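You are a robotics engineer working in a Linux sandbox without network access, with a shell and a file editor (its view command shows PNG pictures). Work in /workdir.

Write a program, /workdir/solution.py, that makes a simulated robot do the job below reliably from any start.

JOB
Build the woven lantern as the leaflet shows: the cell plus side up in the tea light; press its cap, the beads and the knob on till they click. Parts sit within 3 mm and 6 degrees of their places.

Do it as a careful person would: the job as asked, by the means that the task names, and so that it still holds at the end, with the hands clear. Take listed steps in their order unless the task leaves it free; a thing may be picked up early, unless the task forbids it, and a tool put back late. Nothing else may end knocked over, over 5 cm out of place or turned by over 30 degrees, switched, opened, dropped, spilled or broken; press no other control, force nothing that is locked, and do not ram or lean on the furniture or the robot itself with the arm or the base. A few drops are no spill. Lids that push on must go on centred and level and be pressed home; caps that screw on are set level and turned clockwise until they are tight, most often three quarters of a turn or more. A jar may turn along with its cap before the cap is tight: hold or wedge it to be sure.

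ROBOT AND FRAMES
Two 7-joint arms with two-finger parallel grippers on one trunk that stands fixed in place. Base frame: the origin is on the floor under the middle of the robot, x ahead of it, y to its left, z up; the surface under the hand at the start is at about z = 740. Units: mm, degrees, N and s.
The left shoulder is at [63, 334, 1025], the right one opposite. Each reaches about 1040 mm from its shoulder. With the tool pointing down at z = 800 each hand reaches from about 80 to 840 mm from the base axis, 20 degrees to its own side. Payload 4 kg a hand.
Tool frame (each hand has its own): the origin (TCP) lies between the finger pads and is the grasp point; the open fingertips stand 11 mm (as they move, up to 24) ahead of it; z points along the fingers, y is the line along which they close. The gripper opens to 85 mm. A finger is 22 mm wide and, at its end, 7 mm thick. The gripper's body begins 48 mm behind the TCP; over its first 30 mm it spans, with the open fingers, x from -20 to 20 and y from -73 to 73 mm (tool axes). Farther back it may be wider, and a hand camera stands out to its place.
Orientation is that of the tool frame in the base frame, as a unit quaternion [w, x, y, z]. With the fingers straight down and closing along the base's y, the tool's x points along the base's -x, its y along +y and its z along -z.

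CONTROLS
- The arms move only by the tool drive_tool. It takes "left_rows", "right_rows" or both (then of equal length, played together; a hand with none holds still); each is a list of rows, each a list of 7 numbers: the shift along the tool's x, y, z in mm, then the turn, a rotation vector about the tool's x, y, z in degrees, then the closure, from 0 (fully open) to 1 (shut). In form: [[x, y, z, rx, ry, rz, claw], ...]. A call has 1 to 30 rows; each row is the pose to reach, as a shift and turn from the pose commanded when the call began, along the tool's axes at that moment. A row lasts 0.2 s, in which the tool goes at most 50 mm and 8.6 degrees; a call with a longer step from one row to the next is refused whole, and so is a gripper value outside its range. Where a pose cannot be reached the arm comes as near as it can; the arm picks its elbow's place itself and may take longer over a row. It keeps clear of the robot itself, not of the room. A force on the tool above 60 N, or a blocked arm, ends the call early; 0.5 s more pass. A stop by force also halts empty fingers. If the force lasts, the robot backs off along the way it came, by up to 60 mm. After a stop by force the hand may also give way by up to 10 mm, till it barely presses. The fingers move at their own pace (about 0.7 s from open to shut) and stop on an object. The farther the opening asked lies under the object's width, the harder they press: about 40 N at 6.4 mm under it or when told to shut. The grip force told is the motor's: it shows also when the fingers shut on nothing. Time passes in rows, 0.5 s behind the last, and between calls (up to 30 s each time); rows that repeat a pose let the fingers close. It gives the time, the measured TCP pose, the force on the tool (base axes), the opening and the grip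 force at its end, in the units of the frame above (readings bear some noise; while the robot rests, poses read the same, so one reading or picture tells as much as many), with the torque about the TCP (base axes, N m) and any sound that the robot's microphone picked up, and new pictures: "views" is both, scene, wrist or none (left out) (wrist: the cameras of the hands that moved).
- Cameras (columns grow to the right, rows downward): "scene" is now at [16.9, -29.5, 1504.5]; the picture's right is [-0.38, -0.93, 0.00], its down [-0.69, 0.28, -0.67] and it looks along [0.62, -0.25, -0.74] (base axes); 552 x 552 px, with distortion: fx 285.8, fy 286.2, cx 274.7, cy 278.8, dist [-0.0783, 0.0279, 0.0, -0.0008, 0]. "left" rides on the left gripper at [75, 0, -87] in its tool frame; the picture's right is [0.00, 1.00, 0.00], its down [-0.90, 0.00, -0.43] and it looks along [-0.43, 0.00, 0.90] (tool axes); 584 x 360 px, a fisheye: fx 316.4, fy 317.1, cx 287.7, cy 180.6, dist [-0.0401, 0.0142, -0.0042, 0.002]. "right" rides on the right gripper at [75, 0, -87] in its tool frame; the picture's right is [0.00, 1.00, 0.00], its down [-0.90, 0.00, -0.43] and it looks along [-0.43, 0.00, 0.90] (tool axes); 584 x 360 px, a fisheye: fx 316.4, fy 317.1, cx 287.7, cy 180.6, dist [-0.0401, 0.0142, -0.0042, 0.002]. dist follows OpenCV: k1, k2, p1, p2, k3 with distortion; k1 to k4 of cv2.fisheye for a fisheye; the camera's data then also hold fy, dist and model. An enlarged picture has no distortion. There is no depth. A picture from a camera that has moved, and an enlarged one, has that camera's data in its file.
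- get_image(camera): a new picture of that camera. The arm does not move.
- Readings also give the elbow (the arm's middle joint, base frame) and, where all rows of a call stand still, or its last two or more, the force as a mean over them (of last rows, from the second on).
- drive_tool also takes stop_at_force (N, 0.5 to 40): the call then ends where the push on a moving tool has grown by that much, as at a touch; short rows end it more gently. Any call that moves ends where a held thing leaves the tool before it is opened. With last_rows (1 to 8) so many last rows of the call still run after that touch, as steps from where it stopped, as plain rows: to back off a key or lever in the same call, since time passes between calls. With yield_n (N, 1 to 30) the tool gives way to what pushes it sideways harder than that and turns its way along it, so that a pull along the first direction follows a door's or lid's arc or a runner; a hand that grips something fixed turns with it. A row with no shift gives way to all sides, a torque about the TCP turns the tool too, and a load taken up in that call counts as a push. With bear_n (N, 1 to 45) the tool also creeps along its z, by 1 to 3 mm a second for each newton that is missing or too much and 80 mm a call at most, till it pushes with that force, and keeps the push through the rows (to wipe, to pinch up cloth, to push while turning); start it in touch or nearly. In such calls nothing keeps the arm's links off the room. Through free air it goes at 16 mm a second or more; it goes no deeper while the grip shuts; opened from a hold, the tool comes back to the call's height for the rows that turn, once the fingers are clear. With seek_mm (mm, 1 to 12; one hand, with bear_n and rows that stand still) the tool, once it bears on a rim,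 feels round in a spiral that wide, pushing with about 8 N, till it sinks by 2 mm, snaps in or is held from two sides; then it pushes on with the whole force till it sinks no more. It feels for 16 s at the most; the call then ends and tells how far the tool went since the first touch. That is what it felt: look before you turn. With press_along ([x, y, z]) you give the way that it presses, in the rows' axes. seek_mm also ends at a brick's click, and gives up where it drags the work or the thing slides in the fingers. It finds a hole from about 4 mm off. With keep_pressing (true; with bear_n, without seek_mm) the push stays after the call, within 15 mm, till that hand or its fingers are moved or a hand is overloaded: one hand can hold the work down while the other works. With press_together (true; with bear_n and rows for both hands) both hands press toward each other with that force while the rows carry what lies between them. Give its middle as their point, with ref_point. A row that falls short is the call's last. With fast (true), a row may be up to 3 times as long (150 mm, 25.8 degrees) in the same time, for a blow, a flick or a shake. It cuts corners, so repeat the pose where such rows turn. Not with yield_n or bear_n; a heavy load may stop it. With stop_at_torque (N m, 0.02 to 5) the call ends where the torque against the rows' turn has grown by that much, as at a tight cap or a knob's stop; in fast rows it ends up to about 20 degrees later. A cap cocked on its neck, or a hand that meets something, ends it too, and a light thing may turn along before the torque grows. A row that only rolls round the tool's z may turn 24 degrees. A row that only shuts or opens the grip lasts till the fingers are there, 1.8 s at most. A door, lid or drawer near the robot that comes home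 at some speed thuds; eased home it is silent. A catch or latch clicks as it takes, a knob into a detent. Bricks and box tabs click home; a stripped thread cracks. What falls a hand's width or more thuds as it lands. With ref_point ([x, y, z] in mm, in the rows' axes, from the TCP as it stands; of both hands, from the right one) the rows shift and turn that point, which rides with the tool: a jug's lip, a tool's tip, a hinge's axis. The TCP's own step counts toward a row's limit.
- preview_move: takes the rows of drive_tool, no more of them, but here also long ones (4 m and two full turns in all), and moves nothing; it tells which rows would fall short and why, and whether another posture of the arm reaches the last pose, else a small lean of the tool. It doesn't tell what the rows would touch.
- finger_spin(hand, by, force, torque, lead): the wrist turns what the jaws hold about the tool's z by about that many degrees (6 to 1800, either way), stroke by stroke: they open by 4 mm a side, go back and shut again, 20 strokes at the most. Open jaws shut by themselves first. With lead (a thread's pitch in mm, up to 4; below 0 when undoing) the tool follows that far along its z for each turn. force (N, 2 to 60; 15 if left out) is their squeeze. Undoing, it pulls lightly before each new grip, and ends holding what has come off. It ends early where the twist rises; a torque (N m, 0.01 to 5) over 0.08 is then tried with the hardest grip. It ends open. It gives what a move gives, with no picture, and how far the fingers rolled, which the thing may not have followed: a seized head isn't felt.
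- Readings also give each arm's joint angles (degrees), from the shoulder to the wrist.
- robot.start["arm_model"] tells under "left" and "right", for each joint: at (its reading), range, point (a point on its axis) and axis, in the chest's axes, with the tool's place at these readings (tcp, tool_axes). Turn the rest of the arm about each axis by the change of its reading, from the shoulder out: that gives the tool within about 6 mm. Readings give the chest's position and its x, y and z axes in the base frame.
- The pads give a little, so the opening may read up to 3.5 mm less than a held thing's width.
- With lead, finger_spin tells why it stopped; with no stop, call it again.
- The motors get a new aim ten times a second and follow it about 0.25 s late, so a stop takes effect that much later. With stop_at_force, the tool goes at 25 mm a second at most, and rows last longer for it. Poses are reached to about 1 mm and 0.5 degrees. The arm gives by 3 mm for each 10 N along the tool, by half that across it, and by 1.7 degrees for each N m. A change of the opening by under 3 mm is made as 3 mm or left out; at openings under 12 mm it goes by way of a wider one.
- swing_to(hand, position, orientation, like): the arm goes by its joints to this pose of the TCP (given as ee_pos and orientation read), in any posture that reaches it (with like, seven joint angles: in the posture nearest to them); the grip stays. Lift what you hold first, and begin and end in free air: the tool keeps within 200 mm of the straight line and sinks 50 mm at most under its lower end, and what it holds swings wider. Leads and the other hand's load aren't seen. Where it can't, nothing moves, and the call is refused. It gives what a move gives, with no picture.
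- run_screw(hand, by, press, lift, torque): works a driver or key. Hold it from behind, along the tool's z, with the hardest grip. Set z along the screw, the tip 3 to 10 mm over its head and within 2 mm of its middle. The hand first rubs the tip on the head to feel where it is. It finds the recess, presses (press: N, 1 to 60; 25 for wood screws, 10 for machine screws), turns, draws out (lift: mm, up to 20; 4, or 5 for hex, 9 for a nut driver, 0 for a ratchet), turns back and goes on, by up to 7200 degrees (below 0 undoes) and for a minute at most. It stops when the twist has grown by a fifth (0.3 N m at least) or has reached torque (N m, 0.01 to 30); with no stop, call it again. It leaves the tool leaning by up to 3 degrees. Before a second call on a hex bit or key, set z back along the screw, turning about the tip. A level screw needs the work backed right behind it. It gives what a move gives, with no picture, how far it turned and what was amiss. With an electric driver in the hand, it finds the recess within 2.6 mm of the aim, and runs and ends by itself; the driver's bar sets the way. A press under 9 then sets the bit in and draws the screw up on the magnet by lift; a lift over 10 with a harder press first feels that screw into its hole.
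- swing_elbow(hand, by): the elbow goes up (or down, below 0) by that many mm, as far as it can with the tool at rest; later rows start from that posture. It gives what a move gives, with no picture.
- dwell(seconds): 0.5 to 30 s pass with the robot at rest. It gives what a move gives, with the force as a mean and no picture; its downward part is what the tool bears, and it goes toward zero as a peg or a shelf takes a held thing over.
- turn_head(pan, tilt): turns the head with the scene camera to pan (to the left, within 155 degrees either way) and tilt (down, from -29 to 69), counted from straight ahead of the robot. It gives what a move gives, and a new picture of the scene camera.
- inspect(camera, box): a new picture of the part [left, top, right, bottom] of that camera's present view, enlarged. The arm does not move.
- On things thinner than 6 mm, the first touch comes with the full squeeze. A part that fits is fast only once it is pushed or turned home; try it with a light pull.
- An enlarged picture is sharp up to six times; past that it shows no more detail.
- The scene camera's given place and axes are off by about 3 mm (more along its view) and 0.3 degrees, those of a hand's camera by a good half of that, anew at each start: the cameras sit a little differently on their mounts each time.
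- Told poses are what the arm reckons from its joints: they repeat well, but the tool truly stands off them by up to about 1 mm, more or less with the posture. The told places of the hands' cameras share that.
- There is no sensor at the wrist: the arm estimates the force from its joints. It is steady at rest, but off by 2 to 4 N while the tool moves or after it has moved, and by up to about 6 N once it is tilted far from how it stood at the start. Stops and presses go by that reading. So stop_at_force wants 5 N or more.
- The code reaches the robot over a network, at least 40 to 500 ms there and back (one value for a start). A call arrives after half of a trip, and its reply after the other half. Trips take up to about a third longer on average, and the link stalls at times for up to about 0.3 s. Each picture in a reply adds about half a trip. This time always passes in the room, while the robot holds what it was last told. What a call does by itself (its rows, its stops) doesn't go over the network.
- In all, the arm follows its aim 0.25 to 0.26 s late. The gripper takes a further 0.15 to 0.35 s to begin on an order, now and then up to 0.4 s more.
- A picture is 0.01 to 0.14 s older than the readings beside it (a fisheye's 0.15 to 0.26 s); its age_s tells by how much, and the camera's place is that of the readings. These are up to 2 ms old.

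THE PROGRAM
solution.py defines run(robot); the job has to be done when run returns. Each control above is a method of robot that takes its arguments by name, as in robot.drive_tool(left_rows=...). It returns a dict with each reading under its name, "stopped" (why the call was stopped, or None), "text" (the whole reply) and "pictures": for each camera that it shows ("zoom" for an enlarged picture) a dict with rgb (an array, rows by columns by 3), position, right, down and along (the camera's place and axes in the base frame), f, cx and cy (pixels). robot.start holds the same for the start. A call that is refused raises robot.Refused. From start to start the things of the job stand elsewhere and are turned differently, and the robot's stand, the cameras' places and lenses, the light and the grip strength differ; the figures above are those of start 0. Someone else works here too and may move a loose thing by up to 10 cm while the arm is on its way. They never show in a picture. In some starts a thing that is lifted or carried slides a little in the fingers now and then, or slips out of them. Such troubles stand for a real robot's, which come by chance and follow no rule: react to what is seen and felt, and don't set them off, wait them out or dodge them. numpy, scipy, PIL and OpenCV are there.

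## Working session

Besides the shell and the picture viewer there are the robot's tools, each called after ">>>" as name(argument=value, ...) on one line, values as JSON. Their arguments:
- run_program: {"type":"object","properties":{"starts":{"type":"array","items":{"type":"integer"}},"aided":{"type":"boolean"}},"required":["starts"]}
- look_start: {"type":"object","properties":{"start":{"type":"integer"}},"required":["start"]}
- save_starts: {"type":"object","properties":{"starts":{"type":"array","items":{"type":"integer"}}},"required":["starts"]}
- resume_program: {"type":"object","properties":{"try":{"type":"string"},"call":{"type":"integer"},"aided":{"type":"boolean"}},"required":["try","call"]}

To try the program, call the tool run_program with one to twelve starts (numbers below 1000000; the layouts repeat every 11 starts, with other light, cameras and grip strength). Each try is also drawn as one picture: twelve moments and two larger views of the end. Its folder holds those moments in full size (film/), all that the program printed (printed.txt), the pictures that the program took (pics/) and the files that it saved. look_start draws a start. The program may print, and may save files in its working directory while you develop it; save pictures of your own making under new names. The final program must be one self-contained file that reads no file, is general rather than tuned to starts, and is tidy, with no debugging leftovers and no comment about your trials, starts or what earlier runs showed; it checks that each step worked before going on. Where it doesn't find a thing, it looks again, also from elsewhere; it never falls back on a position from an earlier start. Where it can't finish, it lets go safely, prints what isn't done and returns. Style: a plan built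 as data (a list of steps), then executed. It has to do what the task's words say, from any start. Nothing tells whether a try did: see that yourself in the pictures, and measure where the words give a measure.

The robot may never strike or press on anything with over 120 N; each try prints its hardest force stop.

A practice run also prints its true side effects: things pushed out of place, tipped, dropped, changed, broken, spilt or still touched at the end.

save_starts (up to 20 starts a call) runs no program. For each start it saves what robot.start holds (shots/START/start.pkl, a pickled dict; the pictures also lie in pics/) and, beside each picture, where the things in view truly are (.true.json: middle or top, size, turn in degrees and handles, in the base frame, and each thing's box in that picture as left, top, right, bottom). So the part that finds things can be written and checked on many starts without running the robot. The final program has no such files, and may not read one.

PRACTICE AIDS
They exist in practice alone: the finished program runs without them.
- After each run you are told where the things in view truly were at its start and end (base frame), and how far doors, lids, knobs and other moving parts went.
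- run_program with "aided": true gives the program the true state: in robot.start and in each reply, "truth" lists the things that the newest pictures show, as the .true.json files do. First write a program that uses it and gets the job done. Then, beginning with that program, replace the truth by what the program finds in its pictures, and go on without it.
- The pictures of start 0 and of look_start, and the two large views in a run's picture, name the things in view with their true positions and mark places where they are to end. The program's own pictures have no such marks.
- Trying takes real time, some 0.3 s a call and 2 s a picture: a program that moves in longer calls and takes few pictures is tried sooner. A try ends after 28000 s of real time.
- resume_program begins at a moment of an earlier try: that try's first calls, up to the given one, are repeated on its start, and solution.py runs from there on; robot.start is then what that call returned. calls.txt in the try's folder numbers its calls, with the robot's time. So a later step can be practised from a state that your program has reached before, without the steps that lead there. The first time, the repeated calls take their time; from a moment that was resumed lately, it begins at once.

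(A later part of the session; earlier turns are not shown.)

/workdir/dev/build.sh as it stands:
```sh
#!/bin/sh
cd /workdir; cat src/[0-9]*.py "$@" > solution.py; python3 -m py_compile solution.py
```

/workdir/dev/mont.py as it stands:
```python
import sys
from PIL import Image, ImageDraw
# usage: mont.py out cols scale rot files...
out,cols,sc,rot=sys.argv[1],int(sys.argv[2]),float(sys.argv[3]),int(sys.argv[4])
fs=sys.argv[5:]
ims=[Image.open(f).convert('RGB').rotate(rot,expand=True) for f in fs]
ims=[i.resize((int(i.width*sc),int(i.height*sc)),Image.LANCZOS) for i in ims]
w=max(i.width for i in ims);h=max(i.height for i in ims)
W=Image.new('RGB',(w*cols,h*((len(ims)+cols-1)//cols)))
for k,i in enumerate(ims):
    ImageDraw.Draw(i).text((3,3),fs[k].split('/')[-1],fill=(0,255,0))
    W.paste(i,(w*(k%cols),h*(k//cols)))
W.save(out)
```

View /workdir/runs/037_start51/film.png

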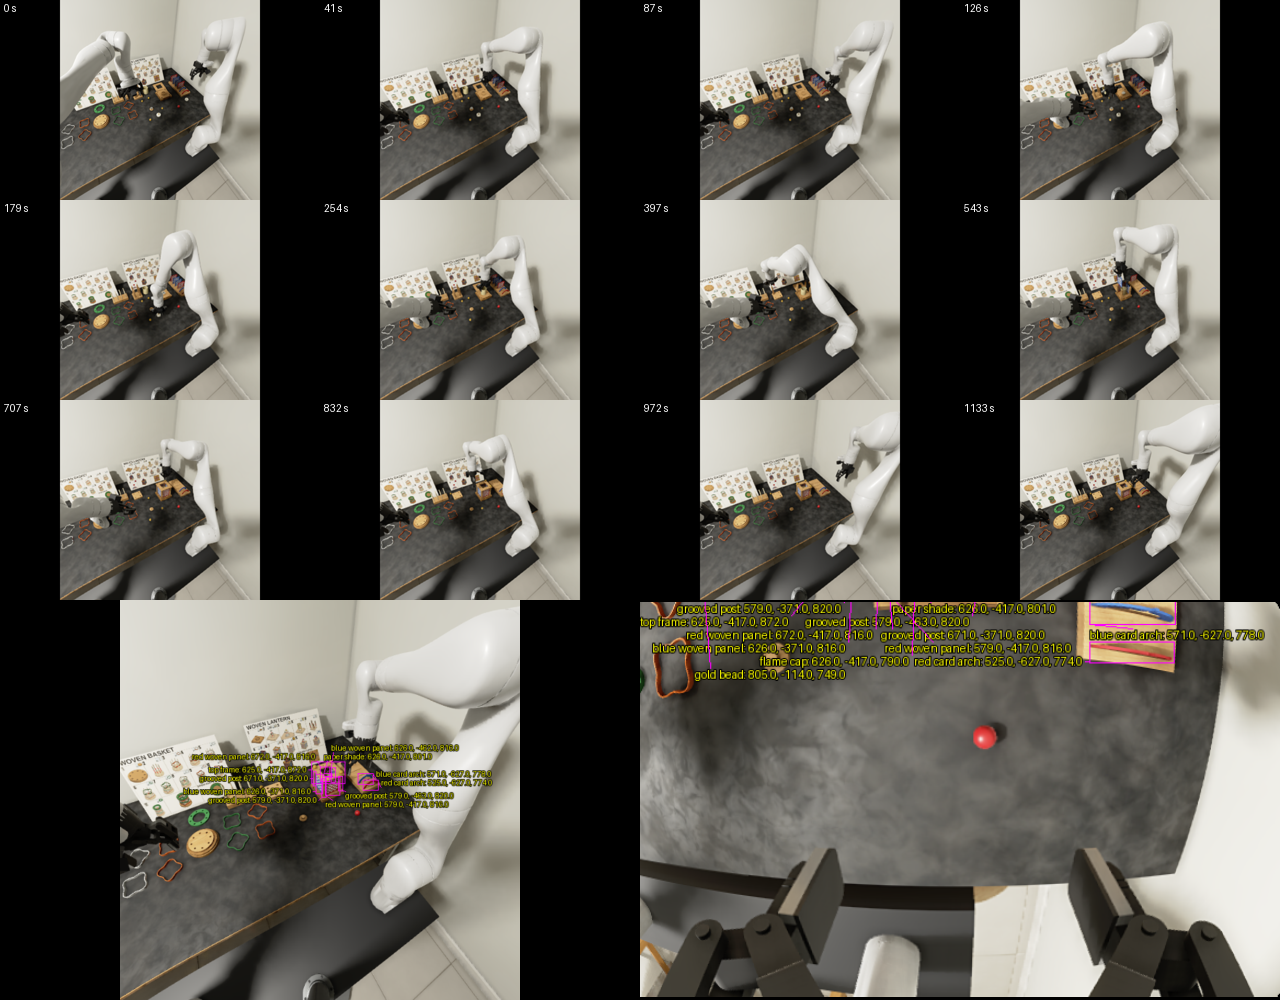

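```bash
cd /workdir && cat src/50_survey.py src/62_strays.py; cat dev/hooks.py
```

```text
# ---------------------------------------------------------------- finding things on the table

def colour_maps(rgb, grey):
    """How much each pixel looks like each material, from 0 to 255, given the colour of the dark table top."""
    tones = cv2.GaussianBlur(rgb.astype(np.float32), (0, 0), 0.6) / grey.mean()
    cast = (grey / grey.mean()) ** (1 - 0.55 * ramp(tones.mean(axis=2, keepdims=True), 1.0, 2.5))
    tones = (tones / cast).astype(np.float32)
    hue, _, value = cv2.split(cv2.cvtColor(tones, cv2.COLOR_RGB2HSV))
    tint = np.ptp(tones, axis=2) / (value + 0.25)
    hue = wrap(hue - 120) + 120
    ground = np.maximum(cv2.morphologyEx(cv2.blur(value, (9, 9)), cv2.MORPH_OPEN, np.ones((45, 45))), 0.8)

    def band(low, high, soft):
        return ramp(hue, low - soft, low) * ramp(hue, high + soft, high)

    shares = {
        "table": ramp(tint, 0.24, 0.14) * ramp(value, 2.0, 1.7),
        "white": ramp(tint, 0.2, 0.12) * ramp(value / ground, 1.4, 1.8),
        "pale": ramp(tint, 0.2, 0.12) * ramp(value, 1.3, 1.7) * ramp(ground, 1.6, 2.2),
        "plain": ramp(tint, 0.18, 0.1),
        "grey": 0.7 * ramp(tint, 0.2, 0.12),
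        "wood": band(24, 50, 10) * ramp(tint, 0.1, 0.2),
        "gold": band(38, 56, 8) * ramp(tint, 0.3, 0.45),
        "straw": band(46, 72, 8) * ramp(tint, 0.04, 0.1),
        "red": band(-20, 6, 8) * ramp(tint, 0.25, 0.45),
        "blue": band(200, 235, 15) * ramp(tint, 0.2, 0.35),
        "dark": ramp(value, 1.9, 1.2),
    }
    return {material: np.rint(255 * share).astype(np.uint8) for material, share in shares.items()}


def disc(outer, inner=0.0):
    return lambda x, y: (np.hypot(x, y) <= outer) & (np.hypot(x, y) >= inner)


def block(half_x, half_y, at_x=0.0, at_y=0.0):
    """A rectangle, or its mirror images about both axes."""
    return lambda x, y: (np.abs(np.abs(x) - at_x) <= half_x) & (np.abs(np.abs(y) - at_y) <= half_y)


def border(half_x, half_y, width):
    return lambda x, y: block(half_x + width, half_y + width)(x, y) & ~block(half_x, half_y)(x, y)


# What a thing shows from above: its period of turn (0 if round) and layers of (height, material, outline).
LOOKS = {
    "base": (90, [(26, "wood", block(56, 56)), (26, "dark", block(4, 4, 46, 46)), (20, "free", border(68, 68, 5)),
                  (24, "solid", border(50, 50, 7))]),
    "frame": (90, [(8, "wood", border(33, 33, 23)), (8, "free", block(28, 28)), (8, "free", border(60, 60, 4)),
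                   (7, "solid", border(52, 52, 4))]),
    "post rack": (90, [(17, "solid", block(42, 42)), (17, "free", border(49, 49, 5)), (18, "wood", block(42, 42)),
                       (110, "solid", block(5, 5, 27, 27)), (110, "free", border(40, 40, 8))]),
    "card rack": (180, [(20, "solid", block(56, 128)), (20, "free", border(64, 133, 5)), (21, "wood", block(56, 128)),
                        (20, "solid", border(55, 124, 5))]),
    "tea light": (0, [(13, "white", disc(16, 6)), (8, "free", disc(27, 22)), (20, "plain", disc(4)),
                      (8, "solid", disc(17, 7))]),
    "cap": (0, [(11, "white", disc(17, 9)), (8, "free", disc(27, 22)), (20, "wood", disc(3))]),
    "cell": (0, [(19, "plain", disc(10)), (4, "wood", disc(17, 14)), (4, "free", disc(26, 21)),
                 (4, "solid", disc(17))]),
    "shade": (0, [(69, "straw", disc(28, 25)), (68, "solid", disc(28, 25)), (68, "free", disc(37, 32))]),
    "bead": (0, [(8, "gold", disc(7.5)), (8, "free", disc(16, 12)), (8, "solid", disc(7.5))]),
    "knob": (0, [(10, "red", disc(9.5)), (10, "free", disc(19, 15)), (10, "solid", disc(9.5))]),
}


class Survey:
    """Maps of the table, made from wide pictures of the right hand's camera."""

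    CELL = 2.0

    def __init__(self, views, unhidden, shoulder):
        self.views, self.unhidden = views, unhidden
        self.xs = shoulder[0] + np.arange(160, 840, self.CELL)
        self.ys = shoulder[1] + np.arange(-580, 400, self.CELL)
        self.colours = []
        for view in views:
            tones = view.rgb[unhidden > 0.5].astype(np.float32)
            low, high = np.percentile(tones.sum(axis=1), [15, 50])
            grey = np.median(tones[(tones.sum(axis=1) >= low) & (tones.sum(axis=1) <= high)], axis=0)
            self.colours.append(colour_maps(view.rgb, grey))
        self._layers = {}

    def seen(self, points, material):
        """How much these points look like a material; "free" if any view shows the table through them."""
        if material == "solid":
            return 1 - self.seen(points, "free")
        total, weight = np.zeros(points.shape[:-1], np.float32), 1e-12
        for view, colours in zip(self.views, self.colours):
            pixels = view.project(points)
            shown = sample(self.unhidden, pixels)
            if material == "free":
                total = np.maximum(total, shown * sample(colours["table"], pixels))
            else:
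                steep = shown * unit(view.eye - points)[..., 2] ** 16
                total, weight = total + steep * sample(colours[material], pixels), weight + steep
        return (total if material == "free" else total / weight).astype(np.float32) / 255

    def layer(self, height, material):
        if (height, material) not in self._layers:
            points = np.stack(np.meshgrid(self.xs, self.ys, [TABLE + height], indexing="ij"), axis=-1)[:, :, 0]
            self._layers[height, material] = self.seen(points, material)
        return self._layers[height, material]

    def find(self, name, least):
        """The places on the table that look like this thing, as (score, pose), the best first."""
        period, layers = LOOKS[name]
        x, y = np.meshgrid(*[np.arange(-160, 161, self.CELL)] * 2, indexing="ij")
        best = best_yaw = np.zeros((len(self.xs), len(self.ys)))
        for yaw in np.arange(0, period or 1, 3.0):
            c, s = np.cos(np.radians(yaw)), np.sin(np.radians(yaw))
            shares = []
            for height, material, outline in layers:
                kernel = outline(c * x + s * y, c * y - s * x).astype(np.float32)
                shares.append(cv2.filter2D(self.layer(height, material), -1, kernel / kernel.sum(),
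                                           borderType=cv2.BORDER_CONSTANT))
            score = np.exp(np.log(np.clip(shares, 1e-3, 1)).mean(axis=0))
            best, best_yaw = np.maximum(best, score), np.where(score > best, yaw, best_yaw)
        best = cv2.GaussianBlur(best, (0, 0), 0.6)
        found = []
        while best.max() > least and len(found) < 8:
            i, j = np.unravel_index(best.argmax(), best.shape)
            found.append((float(best[i, j]), pose((self.xs[i], self.ys[j], TABLE), (0, 0, best_yaw[i, j]))))
            cv2.circle(best, (int(j), int(i)), 25 if period else 8, 0, -1)
        return found

    def place_of(self, name):
        found = self.find(name, 0.7)
        if not found:
            raise Trouble(f"the {name} is not to be seen")
        return found[0][1]

    def card_in(self, slot):
        """The kind and colour of the card that stands in this slot of the rack, or None."""
        rims = {"panel": [(x, 0, 103) for x in range(-36, 37, 6)],
                "arch": [(47 * np.sin(a), 0, 11 + 47 * np.cos(a)) for a in np.linspace(-1, 1, 13)]}
        scores = {}
        for kind, rim in rims.items():
            points = apply(slot, np.array(rim) + np.arange(-3, 3.1, 1.0)[:, None, None] * (0, 1, 0))
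            pixels = [view.project(points) for view in self.views]
            near = sorted((k for k in range(len(pixels)) if sample(self.unhidden, pixels[k]).min() > 0.5),
                          key=lambda k: norm(self.views[k].eye - slot[:3, 3]))[:4]
            for colour in ("red", "blue"):
                scores[kind, colour] = min((sample(self.colours[k][colour], pixels[k]).max(axis=0).mean() / 255
                                            for k in near), default=0)
        best = max(scores, key=lambda key: scores[key] + 0.2 * (key[0] == "panel"))
        note('   slot', slot[:2, 3].round(), best, np.round(list(scores.values()), 2))  #DEV
        return best if scores[best] > 0.3 else None

    @cached_property
    def heights(self):
        """How high things stand on each cell of the map, at the most."""
        levels = np.array([5, 12, 20, 30, 45, 60, 75, 90, 105, 120, 135, 150, 170, 190, 210])
        solid = np.array([self.layer(level, "solid") > 0.5 for level in levels[:-1]])
        grounded = solid & (solid.cumsum(axis=0) >= 0.7 * np.arange(1, len(levels))[:, None, None])
        return (grounded * levels[1:, None, None]).max(axis=0).astype(np.float32)

    def cells(self, points):
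        """The columns and rows of the map that lie under these points."""
        return (np.asarray(points)[..., 1::-1] - (self.ys[0], self.xs[0])) / self.CELL


def unhidden_pixels(hand):
    """1 where the hand's camera sees past its own open fingers."""
    lens = hand.lens
    lens.camera = hand.camera_on_tool
    mask = np.ones(lens.rgb.shape[:2], np.float32)
    for s in (-1, 1):
        for ys, zs, half in (((41, 58), (-30, 12), 12), ((0, 78), (-70, -44), 21), ((36, 78), (-50, -25), 21)):
            corners = [(x, s * y, z) for x in (-half, half) for y in np.linspace(*ys, 5) for z in zs]
            cv2.fillConvexPoly(mask, cv2.convexHull(lens.project(corners).astype(np.int32)), 0)
    return cv2.erode(mask, np.ones((17, 17)), borderValue=0)


# ---------------------------------------------------------------- finding a part that has fallen, however it lies

WHITE = ("white", "pale")
MATERIALS = {"tea light": WHITE, "cell": ("grey", *WHITE), "cap": WHITE, "shade": ("straw", *WHITE), "post": ("wood",),
             "frame": ("wood",), "bead": ("gold",), "knob": ("red",)}


def changes(view, earlier):
    """How much each pixel differs from an earlier picture from that place."""
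    ahead = apply(view.camera, 400 * UP)
    slide = np.column_stack([np.eye(2), view.project(ahead) - earlier.project(ahead)])
    now, then = (np.log(cv2.GaussianBlur(rgb.astype(np.float32), (0, 0), 0.8) + 25)
                 for rgb in (view.rgb, cv2.warpAffine(earlier.rgb, slide, earlier.rgb.shape[1::-1])))
    then += np.median(now - then, axis=(0, 1))
    gap = np.max([np.maximum(a - cv2.dilate(b, None), cv2.erode(b, None) - a) for a, b in ((now, then), (then, now))],
                 axis=(0, 3))
    return cv2.morphologyEx(cv2.dilate(ramp(gap, 0.05, 0.13), None), cv2.MORPH_CLOSE, np.ones((11, 11)))


def silhouettes(view, things):
    mask = np.zeros(view.rgb.shape[:2], np.float32)
    for shape, T in things:
        for hull in shape.hulls:
            cv2.fillConvexPoly(mask, cv2.convexHull(view.project(apply(T, hull)).astype(np.int32)), 1)
    return mask


class Evidence:
    """For the room above the table: how well a survey's pictures allow that a part's material is there."""

    CELL = 3.0

    def __init__(self, survey, part, known, table, changed):
        self.origin = np.array([survey.xs[0], survey.ys[0], table - 6])
        size = (np.array([np.ptp(survey.xs), np.ptp(survey.ys), 200]) / self.CELL).astype(int)
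        self.masks = []
        for view, colours, new in zip(survey.views, survey.colours, changed):
            material = np.max([colours[name] for name in MATERIALS.get(part.kind.name, [part.colour])], axis=0)
            weave = np.ones((13, 13) if part.kind is PANEL else (5, 5))
            material = cv2.morphologyEx(material, cv2.MORPH_CLOSE, weave) * survey.unhidden * new / 255
            self.masks.append((view, material, np.maximum(1 - survey.unhidden, silhouettes(view, known))))
        self.grid, length = np.zeros(size, np.float32), 2 * part.radius + 5
        for level in range(2, size[2]):
            cells, likely = self.allowed(np.indices((*size[:2], 1)).reshape(3, -1).T + (0, 0, level))
            points = self.origin + self.CELL * cells
            room = clearance(points, known, length)
            self.grid[tuple(cells.T)] = likely * (room > 0) * (np.minimum(room, points[:, 2] - table) < length)

    def allowed(self, cells):
        """Those cells that no picture rules out, and how clearly the best three pictures show the material there."""
        least, seen = np.ones(len(cells)), np.zeros((3, len(cells)))
        for view, material, covered in self.masks:
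            pixels = view.project(self.origin + self.CELL * cells)[:, ::-1].round()
            pixels = tuple(np.clip(pixels, 0, np.array(covered.shape) - 1).astype(int).T)
            seen = np.sort([*seen, material[pixels] * (1 - 0.4 * covered[pixels])], axis=0)[1:]
            least = np.minimum(least, np.maximum(material[pixels], covered[pixels]))
            cells, seen, least = cells[least > 0.05], seen[:, least > 0.05], least[least > 0.05]
        likely = least * seen.mean(axis=0)
        return cells[likely > 0.05], likely[likely > 0.05]

    def at(self, places, turns, probes, blur):
        """The evidence at these probe points, for each of many poses."""
        grid, found = gaussian_filter(self.grid, blur), []
        for some in np.array_split(np.arange(len(places)), 30):
            points = (places[some] - self.origin)[:, None] + probes @ turns[some].as_matrix().transpose(0, 2, 1)
            found.append(map_coordinates(grid, np.moveaxis(points, -1, 0) / self.CELL, order=1))
        return np.vstack(found)


def likely_poses(evidence, shape):
    """Poses in which the shape is filled with its material and has none around it, as (score, pose), the best first."""
    cloud = RANDOM.uniform(shape.corners.min(axis=0) - 8, shape.corners.max(axis=0) + 8, (20000, 3))
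    gap, middle = shape.distance(cloud), shape.middle
    probes = np.vstack([cloud[gap < 0][:70], cloud[(gap > 4) & (gap < 8)][:70]]) - middle

    def scores(places, turns, blur):
        inside, around = evidence.at(places, turns, probes, blur).reshape(-1, 2, 70).mean(axis=2).T
        sunk = turns.as_matrix()[:, 2] @ probes[:70].T < evidence.origin[2] + 3 - places[:, 2:]
        return inside - 0.8 * around - 2 * sunk.mean(axis=1)

    count, cells = 60000, np.argwhere(evidence.grid >= 0.4 * evidence.grid.max())
    angles = RANDOM.uniform(0, 360, (count, 3))
    angles[::2, :2] = 90 * (angles[::2, :2] // 90)
    turns = Rotation.from_euler("zxz", angles, degrees=True)
    places = evidence.origin + evidence.CELL * RANDOM.choice(cells, count)
    places -= turns.apply(RANDOM.choice(probes[:70], count))
    order = np.argsort(-scores(places, turns, 1.0))
    best = order[np.sort(np.unique(places[order] // 12, axis=0, return_index=True)[1])[:120]]
    for step in np.geomspace(6, 0.7, 16):
        parents = np.repeat(best, 50)
        change = step * RANDOM.normal(size=(len(parents), 6)) * (np.arange(len(parents)) % 50 / 50)[:, None]
        places = places[parents] + change[:, :3]
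        turns = Rotation.from_rotvec(change[:, 3:] / probes.std()) * turns[parents]
        merit = scores(places, turns, step / 6)
        best = merit.reshape(-1, 50).argmax(axis=1) + 50 * np.arange(len(best))
    found = []
    for k in best[np.argsort(-merit[best])]:
        if all(norm(places[k] - apply(T, middle)) > np.median(norm(probes)) + 5 for _, T in found):
            found.append((merit[k], pose(places[k], turns[k].as_rotvec(degrees=True)) @ pose(-middle)))
    return found


def turned_about_middle(shape, T, turn):
    return T @ pose(shape.middle, turn) @ pose(-shape.middle)


def how_it_lies(kind, guess, views, others):
    """Try every way up at about this pose; gives the pose that the pictures bear out best, and how well."""
    shape = kind.shape
    if kind.period:
        starts = [turned_about_middle(shape, guess, (0, 180 * (k % 2), 0)) for k in range(36)]
        starts = [turned_about_middle(shape, T, k // 2 * np.array([0, 90 * (kind is PANEL), 25 * (kind is POST)]))
                  for k, T in enumerate(starts)]
        starts = [pose(RANDOM.normal(0, k / 5, 3)) @ turned_about_middle(shape, T, RANDOM.normal(0, k / 4, 3))
                  for k, T in enumerate(starts)]
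        spread = (3, 3, 3, 4, 4, 12 if kind is POST else 4)
    else:
        turns = [(0, 0, 0), (180, 0, 0)] + [lean * axis for lean in (30, 60, 90, 120, 150) for axis in ring(12)]
        starts = [pose(apply(guess, shape.middle), turn) @ pose(-shape.middle) for turn in turns]
        spread = (3, 3, 3, 7, 7, 0)

    def refined(T, share):
        T, quality = fit(shape, T, np.multiply(spread, share), views, others, T @ pose(shape.middle))
        return (quality - 0.35) * sum(len(visible_edges(shape, T, view, others)[0]) for view in views), quality, T

    tries = sorted((refined(T, 1) for T in starts), key=lambda t: -t[0])
    tries += [refined(T, share) for _, _, T in tries[:3] for share in (1, 0.4)]
    _, quality, T = max(tries, key=lambda t: t[0])
    return T, quality


def is_credible(part, views, others, bench):
    """Whether enough of the part is in sight, and it rests on the table or on these things without sinking in."""
    points = np.vstack([part.corners, apply(part.pose, part.kind.shape.points)])
    shown, whole = (sum(len(visible_edges(*part.thing, view, things)[0]) for view in views) for things in (others, ()))
    height = points[:, 2].min() - bench.table
    supports = [thing for thing in others if thing[0] not in dict(bench.bounds)]
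    borne = height < 25 or clearance(points, supports).min() < 4
    sunk = height < -4 or (part.kind.name in LOOKS and clearance(points, others).min() < -4)
    note('  credible', shown, whole, clearance(points, others).min().round(1), height.round(1), borne)  #DEV
    return shown > 0.35 * whole and borne and not sunk


def facing(part, view):
    return part.pose[:3, 2] @ unit(view.eye - part.middle)


def face_of(cell, views):
    """What the cell shows on the side that is taken for its top: "plus", "blank", or None if it is no cell."""
    rings = apply(cell.pose, [radius * ring(48) + 5 * UP for radius in (2.8, 3.3, 3.8, 4.3, 7.5)])
    crosses, dots, best = [], [], max(facing(cell, view) for view in views)
    for view in (view for view in views if facing(cell, view) > best - 0.15):
        tones = 20 + sample(view.rgb, view.project(rings)).mean(axis=2)
        waves = np.abs(np.fft.rfft(tones[:-1].mean(axis=0)))
        crosses.append(waves[4] / waves[0] / max(best, 0.3))
        dots.append(abs(tones[:-1].mean() / tones[-1].mean() - 1))
    note('  plus', np.round(crosses, 2).tolist(), np.round(dots, 2).tolist())  #DEV
    return "plus" if np.median(crosses) > 0.065 else "blank" if np.median(dots) < 0.1 else None


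def at_rest(part, views, table):
    """The part, with its measured pose set right by what is known of how such a thing can lie; or None."""
    kind = part.kind
    if kind.reversible or kind is CELL:
        part = max(part, part.upended(), key=lambda guise: max(facing(guise, view) for view in views))
    face = face_of(part, views) if kind is CELL else "any"
    if lean_of(part.pose) < (35 if kind.is_ball else 2.5 if kind.period else 5):
        part = part.moved_to(pose(part.middle - kind.shape.middle, (0, 0, yaw_of(part.pose))))
    if face == "blank":
        part = part.upended()
    gap = part.corners[:, 2].min() - table
    return part.moved_to(shift(z=-gap * (gap < 2.5)) @ part.pose) if face else None


import pickle as _pk, os as _os, time as _tm
from PIL import Image as _Im
np.set_printoptions(precision=2, suppress=True, linewidth=200)
_S = dict(n=0, t=0, calls=0)
RESUME = None
ONLY = None
def p6(T): return np.r_[T[:3, 3], turn_of(T)].round(2)
def note(*a):
    with open('log.txt', 'a') as f: print('%4d %4.0f' % (_S['calls'], _S['t']), *a, file=f)
def devread(hand, reply):
    _S['t'] = reply['time']; _S['j'] = reply[hand.side + '_joint angles']
    for l in reply['text'].split('\n'):
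        if not l.startswith(('time', 'left_', 'right_', 'chest', 'head pan', 'right joints allow', 'left joints allow')):
            note('    >', l[:60] if 'changed by as much' in l else l[:300])
def show(tag, views, items, others=()):
    ims = []
    for view in views:
        im = view.rgb.copy()
        for shape, T in items:
            p, t = visible_edges(shape, T, view, others)
            if not len(p): continue
            ok = agreement(view, apply(T, p), t @ T[:3, :3].T)
            for (u, v), k in zip(view.project(apply(T, p)), ok):
                cv2.circle(im, (int(u * 16), int(v * 16)), 14, (0, 255, 0) if k else (255, 0, 255), -1, cv2.LINE_AA, 4)
        c = np.zeros((584, 584, 3), 'u1'); c[:im.shape[0], :im.shape[1]] = im[:584, :584]
        ims.append(c)
    _S['n'] += 1
    name = 'o%03d_%s' % (_S['n'], tag.replace(' ', '_'))
    _Im.fromarray(np.hstack(ims)).save(name + '.jpg', quality=90)
def _mk(cls, d):
    o = cls.__new__(cls); o.__dict__.update(d); return o
class _P(_pk.Pickler):
    def persistent_id(self, o):
        if isinstance(o, (Kind, Shape, type)):
            for k, v in globals().items():
                if v is o and (not isinstance(o, type) or o.__module__ == Kind.__module__): return ('g', k)
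        if type(o).__name__ == '_Counted': return ('robot',)
        if isinstance(o, View): return ('view', {k: v for k, v in o.__dict__.items() if k != '_slopes'})
        if isinstance(o, Survey):
            if not hasattr(o, '_name'):
                o._name = 'sv%d.pkl' % _S['calls']
            if not _os.path.exists(o._name):
                with open(o._name, 'wb') as f: _P(f).dump((o.views, o.unhidden, (o.xs[0] - 160, o.ys[0] + 580)))
            return ('survey', o._name)
class _U(_pk.Unpickler):
    def persistent_load(self, p):
        if p[0] == 'g': return globals()[p[1]]
        if p[0] == 'robot': return _S.get('robot')
        if p[0] == 'view': return _mk(View, dict({'fingers': []}, **p[1], _slopes={}))
        return Survey(*_U(open(_S['folder'] + '/' + p[1], 'rb')).load())
def checkpoint(b, step):
    name = step if isinstance(step, str) else 'ck%d' % PLAN.index(step)
    with open(name + '.pkl', 'wb') as f: _P(f).dump((b, _S['calls']))
def restore(robot, folder, k):
    _S['robot'], _S['folder'] = robot, folder
    b, _S['calls'] = _U(open(f'{folder}/{k if isinstance(k, str) else "ck%d" % k}.pkl', 'rb')).load()
    return b
class _Counted:
    def __init__(self, robot): self._r = robot
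    def __getattr__(self, name):
        v = getattr(self._r, name)
        if name in ('start', 'Refused'): return v
        def call(**k):
            _S['calls'] += 1
            r = v(**k)
            if name == 'drive_tool':
                side = 'right' if 'right_rows' in k else 'left'
                with open('moves.txt', 'a') as f: print(_S['calls'], side[0], len(k[side + '_rows']), np.round(k[side + '_rows'][-1], 2).tolist(), {a: b for a, b in k.items() if 'rows' not in a}, r[side + '_ee_pos'], r[side + '_contact_force'], r[side + '_width'], r[side + '_joint angles'], file=f)
            return r
        return call
_run0, _init0, _prepare0, _carry0 = globals().get('run'), Builder.__init__, Builder.prepare, Builder.carry_out
def run(robot):
    import traceback
    if RESUME:
        Builder.__init__ = lambda self, robot: self.__dict__.update(restore(robot, *RESUME).__dict__)
        Builder.prepare = lambda self: None
    Builder.carry_out = lambda self, s: _carry0(self, s) if s.name not in self.bench.built and (not ONLY or PLAN.index(s) in ONLY) else None
    if ONLY: Builder.look_over = lambda self: None
    try: _run0(_Counted(robot))
    except Exception as e: note('CRASH', traceback.format_exc()); print('CRASH', repr(e))
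```

```bash
cd /workdir && cat src/40_hand.py; ls runs/037_start51/pics | grep png | tail -62 | tr '\n' ' '
```

```text
# ---------------------------------------------------------------- the hands

WIDEST = 85.0
PLAY, RELEASE = 13.0, 10.0     # how much wider than a part the fingers open, to take it and to let it go
CAMERA_AT = np.array([75.0, 0.0, -87.0])
CAMERA_ALONG = np.array([-0.432, 0.0, 0.902])
WRIST_BEHIND, WRIST_NEAREST = 310.0, 250.0
UPPER_ARM, FOREARM, ARM_LENGTH = 421.0, 314.0, 724.0


def tool(position, yaw=180.0, tilt=0.0):
    """A tool pose, fingers down. At yaw 180 the camera is on the far side; tilt swings the fingers toward it."""
    return pose(position, (0, 0, yaw)) @ turned(y=180 + tilt)


def swing_of(T):
    """The rotation vector that swings the fingers from straight down to the way they point at T."""
    return unit(np.cross(T[:3, 2], UP)) * (180 - lean_of(T))


def heading(T):
    """The yaw of a tool pose, counted the way that the right wrist can turn."""
    return (yaw_of(pose(turn=-swing_of(T)) @ T) + 200) % 360 - 20


def under_way(A, B, share):
    """A tool pose between two others that asks no more of the wrist than they do."""
    position, swing, yaw = ((1 - share) * a + share * b for a, b in
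                            ((A[:3, 3], B[:3, 3]), (swing_of(A), swing_of(B)), (heading(A), heading(B))))
    return pose(position, swing) @ tool((0, 0, 0), yaw)


def looking_at(point, distance, yaw=180.0, tilt=0.0):
    """The tool pose that has this point in the middle of the hand camera's picture."""
    return tool(point, yaw, tilt) @ pose(-CAMERA_AT - distance * CAMERA_ALONG)


def way_out(T):
    """The steepest way up along the faces of the pads."""
    return unit(UP - T[2, 1] * T[:3, 1])


def fingertips(width):
    """How far the fingertips stand ahead of the TCP at this opening."""
    return float(np.sqrt(57.1 ** 2 - (width / 2 - 5.5) ** 2)) - 32.6


def gripper_solids(width):
    """The corners of the convex pieces of the fingers, the gripper's body with the wrist, and the camera."""
    tip, gap = fingertips(width), width / 2
    boxes = [((-40, 40), (-43, 43), (-330, -100)), ((-20, 20), (-30, 30), (-100, -48)),
             ((60, 100), (-17, 17), (-120, -84)), ((-54, -30), (-17, 17), (-122, -84))]
    links = ((gap + 1, tip - 37), (gap + 29, tip - 44), (gap + 33, tip - 50), (63 + gap / 3, -62), (40, -95), (3, -80))
    solids = []
    for s in (-1, 1):
        boxes += [((-11, 11), (s * gap, s * (gap + 7)), (tip - 38, tip)),
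                  ((-8, 8), (s * (gap + 6), s * (gap + 14)), (tip - 40, tip - 6))]
        solids.append([(x, s * y, z) for x in (-19, 19) for y, z in links])
    return [np.array(corners, float) for corners in solids + [list(product(*box)) for box in boxes]]


@lru_cache(maxsize=None)
def gripper_shape(width):
    shape = Shape()
    for corners in gripper_solids(width):
        shape.solid(corners)
    return shape


@lru_cache(maxsize=None)
def gripper_skin(width):
    """Points on the outside of the gripper and the wrist, in the tool frame."""
    clouds = []
    for corners in gripper_solids(width):
        pitch = 3.0 if corners[:, 2].max() > 0 else 7.0 if corners[:, 2].min() > -200 else 14.0
        for a, b, c in corners[ConvexHull(corners).simplices]:
            u, v = np.meshgrid(*[np.linspace(0, 1, int(norm(end - a) / pitch) + 2) for end in (b, c)])
            u, v = u[u + v < 1.001, None], v[u + v < 1.001, None]
            clouds.append(a + u * (b - a) + v * (c - a))
    return np.unique(np.vstack(clouds).round(1), axis=0)


class Hand:
    """One arm with its gripper and camera, moved by poses in the base frame."""

    def __init__(self, robot, side):
        self.robot, self.side = robot, side
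        start = robot.start
        self.shoulder = np.add(start["chest position"], start["arm_model"][side]["point"][1])
        self.mount = np.eye(4)
        self.clicks, self.remaining = 0, []
        self.read(start)
        self.aim = self.pose
        self.opening = min(self.width, WIDEST)
        self.lens = View(start["pictures"][side])
        self.camera_on_tool = inv(self.pose) @ self.lens.told

    @property
    def thing(self):
        return gripper_shape(self.width), self.pose

    def read(self, reply):
        w, x, y, z = reply[self.side + "_orientation"]
        self.pose = pose(reply[self.side + "_ee_pos"], Rotation.from_quat([x, y, z, w]).as_rotvec(degrees=True))
        self.force = np.array(reply[self.side + "_contact_force"], float)
        self.width = reply[self.side + "_width"]
        self.squeeze = reply[self.side + "_gripper_force"]
        self.joints = np.array(reply[self.side + "_joint angles"], float)
        self.stopped = reply["stopped"] or ("out of reach" if "out of reach" in reply["text"] else None)
        self.clicks += "snap" in str(reply.get("heard"))
        devread(self, reply)  #DEV

    def drive(self, poses, **options):
        """Run one call through these poses."""
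        claw = float(np.clip(1 - self.opening / WIDEST, 0, 1))
        steps = [inv(self.aim) @ T for T in poses]
        rows = [[*map(float, step[:3, 3]), *map(float, turn_of(step)), claw] for step in steps]
        self.read(self.robot.drive_tool(**{self.side + "_rows": rows}, **options))
        off = norm(self.pose[:3, 3] - poses[-1][:3, 3]) + norm(turn_of(inv(self.pose) @ poses[-1]))
        pushed = norm(self.force) > 5
        if self.stopped or "bear_n" in options or (off > 3.5 and not pushed):
            self.aim = self.pose
        else:
            self.aim = poses[-1] if pushed else between(poses[-1], self.pose, 0.4)

    def move(self, *waypoints, step=40.0, **options):
        """Go straight from waypoint to waypoint, by at most step mm a row. False if something stopped it."""
        poses, here = [], self.aim
        for goal in waypoints:
            count = int(np.ceil(max(norm(goal[:3, 3] - here[:3, 3]) / step, norm(turn_of(inv(here) @ goal)) / 8, 1)))
            poses += [between(here, goal, (k + 1) / count) for k in range(count)]
            here = goal
        while poses:
            rows, poses = poses[:29], poses[29:]
            self.drive(rows + rows[-1:], **options)
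            gaps = [norm(T[:3, 3] - self.aim[:3, 3]) + norm(turn_of(inv(T) @ self.aim)) for T in rows]
            if self.stopped or (poses and gaps[-1] > 4):
                self.remaining = rows[int(np.argmin(gaps)):] + poses
                return False
            if poses:
                self.aim = rows[-1]
        return True

    def settle(self, goal, points=((0, 0, 20),), within=(0.6, 0.6, 0.7), axes=np.eye(3)):
        """Approach the goal anew, which beats the arm's dead band, until these points of the tool frame are there."""
        for _ in range(5):
            off = (apply(self.pose, points) - apply(goal, points)) @ axes
            if self.stopped or (np.abs(off) < within).all():
                return
            self.drive([shift(0, 1.5, 3) @ goal] * 2 + [goal] * 2)
        note('   unsettled', off.round(2).tolist())  #DEV

    def swing_to(self, goal, **options):
        """Go by the joints, where a straight way fails. It needs much free room."""
        x, y, z, w = map(float, Rotation.from_matrix(goal[:3, :3]).as_quat())
        try:
            self.read(self.robot.swing_to(hand=self.side, position=goal[:3, 3].tolist(), orientation=[w, x, y, z],
                                          **options))
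        except self.robot.Refused as refusal:
            raise Trouble(f"the {self.side} arm is stuck") from refusal
        self.aim = self.pose

    def raise_elbow(self):
        if abs(self.joints[2]) > 30:
            self.read(self.robot.swing_elbow(hand=self.side, by=200))
            self.aim, self.stopped = self.pose, None
            note('   elbow', self.joints)  #DEV

    def spare_reach(self, T):
        return ARM_LENGTH - norm(apply(T, (0, 0, -WRIST_BEHIND)) - self.shoulder)

    def posture(self, T):
        """The right arm's joint angles at this pose, with its elbow up."""
        span = apply(T, (0, 0, -WRIST_BEHIND)) - self.shoulder
        length = np.clip(norm(span), WRIST_NEAREST, ARM_LENGTH)
        pan, lean, rise, bend = np.degrees([
            np.arctan2(span[1], span[0]), np.arccos(unit(span)[2]),
            np.arccos((UPPER_ARM ** 2 + length ** 2 - FOREARM ** 2) / (2 * UPPER_ARM * length)),
            np.arccos((length ** 2 - UPPER_ARM ** 2 - FOREARM ** 2) / (2 * UPPER_ARM * FOREARM))])
        W = turned(y=rise - lean - bend) @ turned(z=-pan) @ T
        twist, roll = -np.degrees([np.arctan2(W[1, 2], W[0, 2]), np.arctan2(-W[2, 1], W[2, 0])])
        level = heading(T) - 180 - pan
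        return np.array([pan, lean - rise, 0, bend, twist, lean_of(W), level + wrap(roll - level)])

    def can_take_up(self, T):
        """Whether the arm gets to this pose with its wrist clear of the trunk and no joint near its end."""
        wrist = apply(T, (0, 0, -WRIST_BEHIND))
        if self.spare_reach(T) < 0 or norm((wrist - self.shoulder)[:2]) < WRIST_NEAREST or norm(wrist[:2]) < 340:
            return False
        twist, pitch, roll = self.posture(T)[4:]
        return wrist[1] < 60 and abs(twist) < 115 and 15 < pitch < 110 and abs(roll) < 150 and 10 < heading(T) < 330

    def within_reach(self, T):
        """T, shifted at the same height if it lies too far from the shoulder or too close to it."""
        outward = (apply(T, (0, 0, -WRIST_BEHIND)) - self.shoulder) * (1, 1, 0)
        T = pose(max(0, WRIST_NEAREST + 1 - norm(outward)) * unit(outward)) @ T
        for _ in range(int(norm(outward) / 2)):
            if self.spare_reach(T) >= 0:
                break
            T = pose(-2 * unit(outward)) @ T
        return T

    def grip(self, opening):
        self.opening = opening
        self.drive([self.aim] * 3)
        if self.stopped:
            self.drive([self.aim] * 3)

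    def grip_gently(self, width):
        """Grip a frail thing no harder than it takes. The fingers heed only large changes, so they start afresh."""
        self.grip(width - 3)
        for under in (4, 5):
            if self.squeeze < 4:
                self.grip(width + PLAY)
                self.grip(width - under)

    def grips(self, width):
        """Whether the fingers press on something that may be this wide."""
        return self.width > width / 2 and self.squeeze > 1.5

    def picture(self):
        return View(self.robot.get_image(camera=self.side)["pictures"][self.side], self.mount)

    def enlarged(self, points, margin=10.0):
        """An enlarged picture that shows these points and margin mm around them."""
        self.lens.camera = self.pose @ self.camera_on_tool @ self.mount
        points = np.atleast_2d(points)
        size = np.array(self.lens.rgb.shape[1::-1])
        pixels = np.clip(self.lens.project(points), 0, size)
        low, high = pixels.min(axis=0), pixels.max(axis=0)
        half = max(48, (high - low).max() / 2 + margin * self.lens.focal[0] / norm(points - self.lens.eye).min())
        middle = np.clip((low + high) / 2, np.minimum(half, size / 2), size - np.minimum(half, size / 2))
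        box = np.concatenate([np.maximum(middle - half, 0), np.minimum(middle + half, size)])
        reply = self.robot.inspect(camera=self.side, box=[int(round(v)) for v in box])
        return View(reply["pictures"]["zoom"], self.mount, [self.thing])


403_zoom.png 418_zoom.png 419_zoom.png 423_zoom.png 431_zoom.png 432_zoom.png 448_zoom.png 449_zoom.png 452_zoom.png 464_right.png 466_right.png 468_right.png 470_right.png 472_right.png 474_right.png 476_right.png 478_right.png 480_right.png 484_zoom.png 487_zoom.png 491_zoom.png 494_zoom.png 497_zoom.png 501_zoom.png 504_zoom.png 512_zoom.png 513_zoom.png 529_zoom.png 530_zoom.png 535_right.png 537_right.png 539_right.png 541_right.png 543_right.png 545_right.png 548_right.png 550_right.png 552_right.png 556_right.png 558_right.png 560_right.png 562_right.png 564_right.png 566_right.png 568_right.png 570_right.png 572_right.png 576_zoom.png 579_zoom.png 582_zoom.png 586_right.png 588_right.png 590_right.png 592_right.png 594_right.png 596_right.png 599_right.png 601_right.png 603_right.png 606_zoom.png 609_zoom.png 612_zoom.png 
```

```bash
cd /workdir && python3 dev/mont.py /tmp/m.png 3 0.7 0 runs/037_start51/pics/{484,487,491,576,579,582}_zoom.png runs/037_start51/pics/{558,560,562}_right.png; cat dev/core.py | head -60; cat dev/t_hold.py; grep -n "" runs/037_start51/calls.txt | sed -n '395,420p' | cut -c1-150
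```

```text
import glob,json,sys,time
from PIL import Image
for _f in sorted(glob.glob('/workdir/src/[0-9]*.py')): exec(compile(open(_f).read(),_f,'exec'))
note=lambda *a:print(*a)
show=devread=lambda *a,**k:None
np.set_printoptions(precision=2,suppress=True,linewidth=170)
def loadpic(path):
    path=path.replace('.png','')
    d=json.load(open(path+'.json'))
    d['rgb']=np.array(Image.open(path+'.png').convert('RGB'))
    return d
def rundir(run): return glob.glob(f'/workdir/runs/{run:03d}_*')[0]
def V(run,n,mount=np.eye(4)):
    return View(loadpic(glob.glob(rundir(run)+f'/pics/{n:03d}_*.png')[0]),mount)
def overlay(view,items,others=(),sc=1):
    im=cv2.resize(view.rgb,None,fx=sc,fy=sc,interpolation=cv2.INTER_CUBIC)
    for shape,T in items:
        p,t=visible_edges(shape,T,view,others)
        if not len(p): continue
        ok=agreement(view,apply(T,p),t@T[:3,:3].T)
        for (u,v),k in zip(view.project(apply(T,p)),ok):
            cv2.circle(im,(int(((u+.5)*sc-.5)*16),int(((v+.5)*sc-.5)*16)),16,(0,255,0) if k else (255,0,255),-1,cv2.LINE_AA,4)
    return im
def save(ims,cols,out='/tmp/m.png',sc=1):
    if sc!=1: ims=[cv2.resize(i,None,fx=sc,fy=sc,interpolation=cv2.INTER_AREA if sc<1 else cv2.INTER_CUBIC) for i in ims]
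    h=max(i.shape[0] for i in ims);w=max(i.shape[1] for i in ims)
    W=np.zeros((h*((len(ims)+cols-1)//cols),w*cols,3),'u1')
    for k,i in enumerate(ims): W[h*(k//cols):h*(k//cols)+i.shape[0],w*(k%cols):w*(k%cols)+i.shape[1]]=i
    Image.fromarray(W).save(out)
def rect(view,o,ex,ey,hx,hy,s,grid=10,gamma=1):
    o,ex,ey=map(lambda a:np.array(a,float),(o,ex,ey))
    a,b=np.meshgrid(np.arange(-hx*s,hx*s+1)/s,-np.arange(-hy*s,hy*s+1)/s)
    im=sample(view.rgb,view.project(o+a[...,None]*ex+b[...,None]*ey),cv2.INTER_CUBIC)
    im=(255*(im/255.)**gamma).astype('u1')
    ov=im.copy()
    if grid:
        for g in np.arange(-(hx//grid)*grid,hx+.1,grid): cv2.line(ov,(int((g+hx)*s),0),(int((g+hx)*s),9999),(0,255,255),1)
        for g in np.arange(-(hy//grid)*grid,hy+.1,grid): cv2.line(ov,(0,int((hy-g)*s)),(9999,int((hy-g)*s)),(0,255,255),1)
        im=cv2.addWeighted(im,.7,ov,.3,0)
        for g in np.arange(-(hx//grid)*grid,hx+.1,grid): cv2.putText(im,'%g'%g,(int((g+hx)*s),12),0,.4,(0,255,0))
        for g in np.arange(-(hy//grid)*grid,hy+.1,grid): cv2.putText(im,'%g'%g,(0,int((hy-g)*s)),0,.4,(0,255,0))
    return im
def p6(T): return np.r_[T[:3,3],turn_of(T)].round(2)
M0=pose((-.70,.42,1.45),(-.11,-.045,0))
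def fitdims(make,dims,T,views,dof=(0,1),others=(),reaches=(8,5,3,3)):
    x=np.r_[np.zeros(len(dof)),dims].astype(float);n=len(dof)
    def TT(x):
        c=np.zeros(6);c[list(dof)]=x[:n];return moved(T,c)
    for reach in reaches:
        s=make(*x[n:]);U=TT(x);data=[]
        for v in views:
            eye=apply(inv(U),v.eye);p,t=s.edges(eye);w=apply(U,p)
            k=v.contains(v.project(w))&~s.hides(p,eye,-.15)
            for o,W in others: k&=~o.hides(apply(inv(W),w),apply(inv(W),v.eye),.3)
            data.append((v,eye,k,v.match(w[k],t[k]@U[:3,:3].T,reach)))
        def res(y):
            s=make(*y[n:]);return np.concatenate([misfit(v,apply(TT(y),s.edges(eye)[0][k]),m) for v,eye,k,m in data]+[(y-x)*.05])
        x=least_squares(res,x,diff_step=None,jac=lambda y:np.array([(res(y+.01*e)-res(y))/.01 for e in np.eye(len(y))]).T,max_nfev=10).x
    print(p6(TT(x)),x[n:]);return make(*x[n:]),TT(x)

exec(open('/workdir/dev/t_locate.py').read().split("if __name__")[0])
note=lambda *a:print(*a)
for s,name,b,truth in cases(map(int,sys.argv[1].split(',')),sys.argv[2:]):
    kind=b.lost.kind; known=known_of(b,name); step=STEPS[name]
    q,T=likely_poses(Evidence(b.bench.survey,b.lost,known,b.bench.table),kind.shape)[0]
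    views=sorted(b.bench.survey.views,key=lambda v:norm(v.eye-(60,0,0)-T[:3,3])-1000*sample(b.bench.survey.unhidden,v.project(apply(T,kind.shape.middle))[None,None])[0,0])[:3]
    T,e=how_it_lies(kind,T,views,known); part=at_rest(b.lost.moved_to(T),views,b.bench.table)
    print(name,s,part.middle.round(),round(lean_of(part.pose))); t=time.time()
    regrip=not(part.stands or kind.period)
    p,h=choose_hold(b.hand,b.bench,part,lambda held:min(np.inf if regrip else choose_seat(b.hand,b.bench,step,held)[0],rest_cost(held)))
    if p is not None: choose_rest(b.hand,b.bench,p.moved_to(inv(h)@p.pose))
    print('  %.0fs'%(time.time()-t),flush=True)
395:395 761.9 s drive_tool
396:396 764.0 s drive_tool
397:397 766.7 s drive_tool
398:398 767.1 s inspect
399:399 767.6 s inspect
400:400 771.7 s drive_tool
401:401 774.0 s drive_tool
402:402 774.3 s inspect
403:403 776.1 s drive_tool
404:404 778.3 s drive_tool
405:405 780.3 s drive_tool
406:406 781.8 s drive_tool
407:407 785.2 s drive_tool
408:408 786.7 s drive_tool
409:409 789.8 s drive_tool
410:410 791.1 s drive_tool
411:411 795.8 s drive_tool
412:412 797.0 s drive_tool
413:413 797.4 s get_image
414:414 799.6 s drive_tool
415:415 800.0 s get_image
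416:416 802.2 s drive_tool
417:417 802.6 s get_image
418:418 805.4 s drive_tool
419:419 805.7 s get_image
420:420 808.1 s drive_tool
```

View /tmp/m.png

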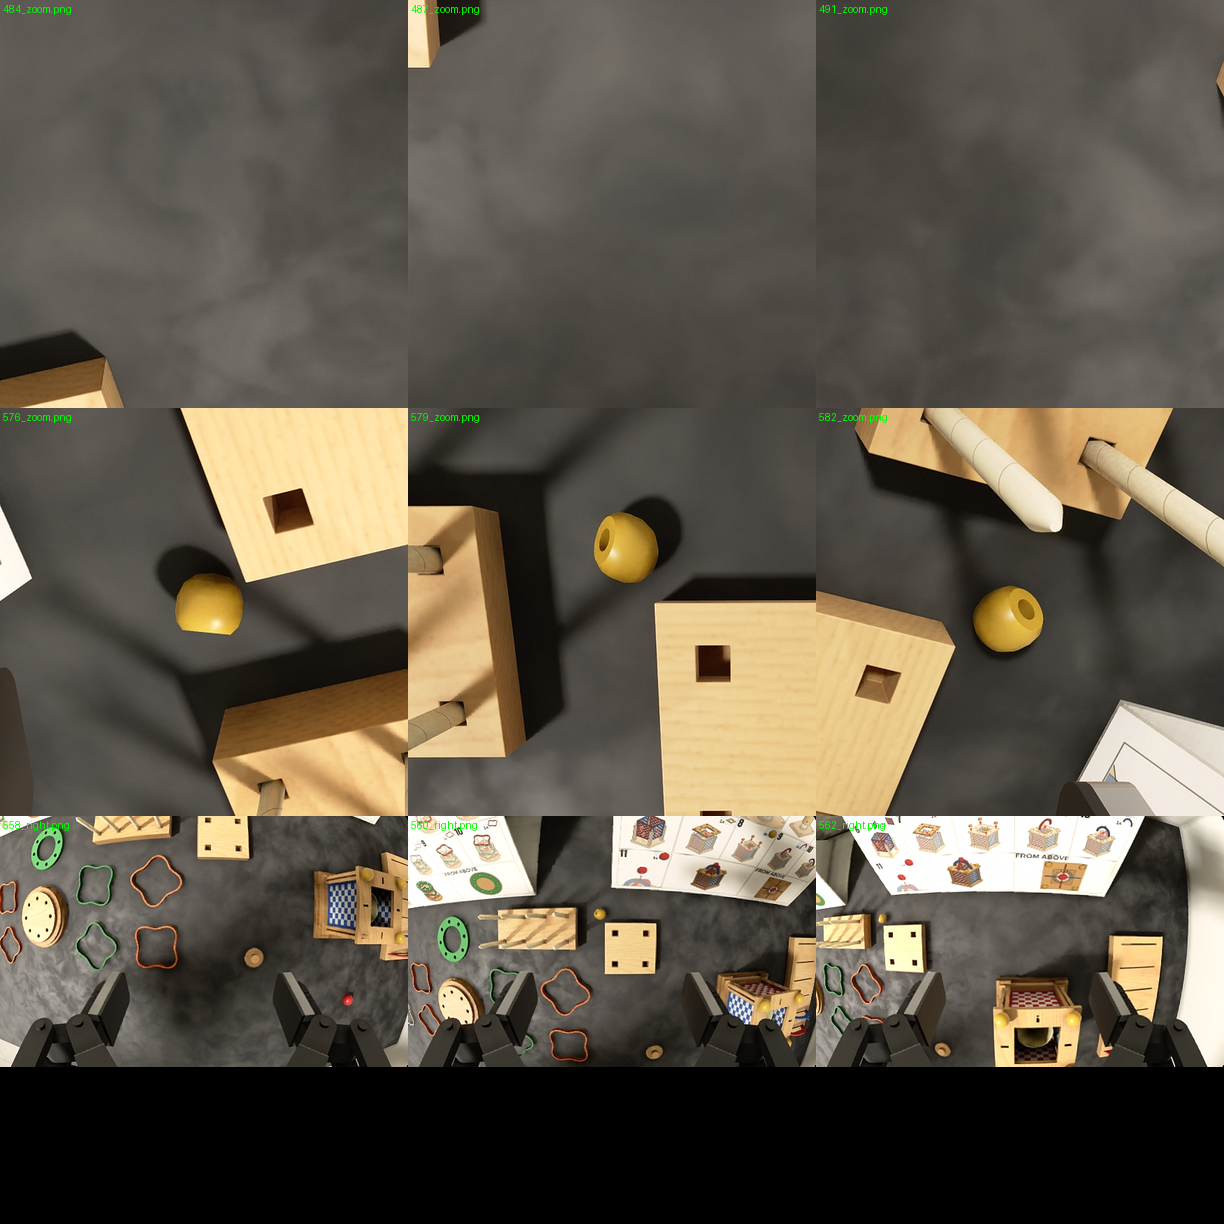

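```bash
cd /workdir && cp solution.py dev/good_v2.py && dev/build.sh dev/hooks.py
```

```text
(no output)
```

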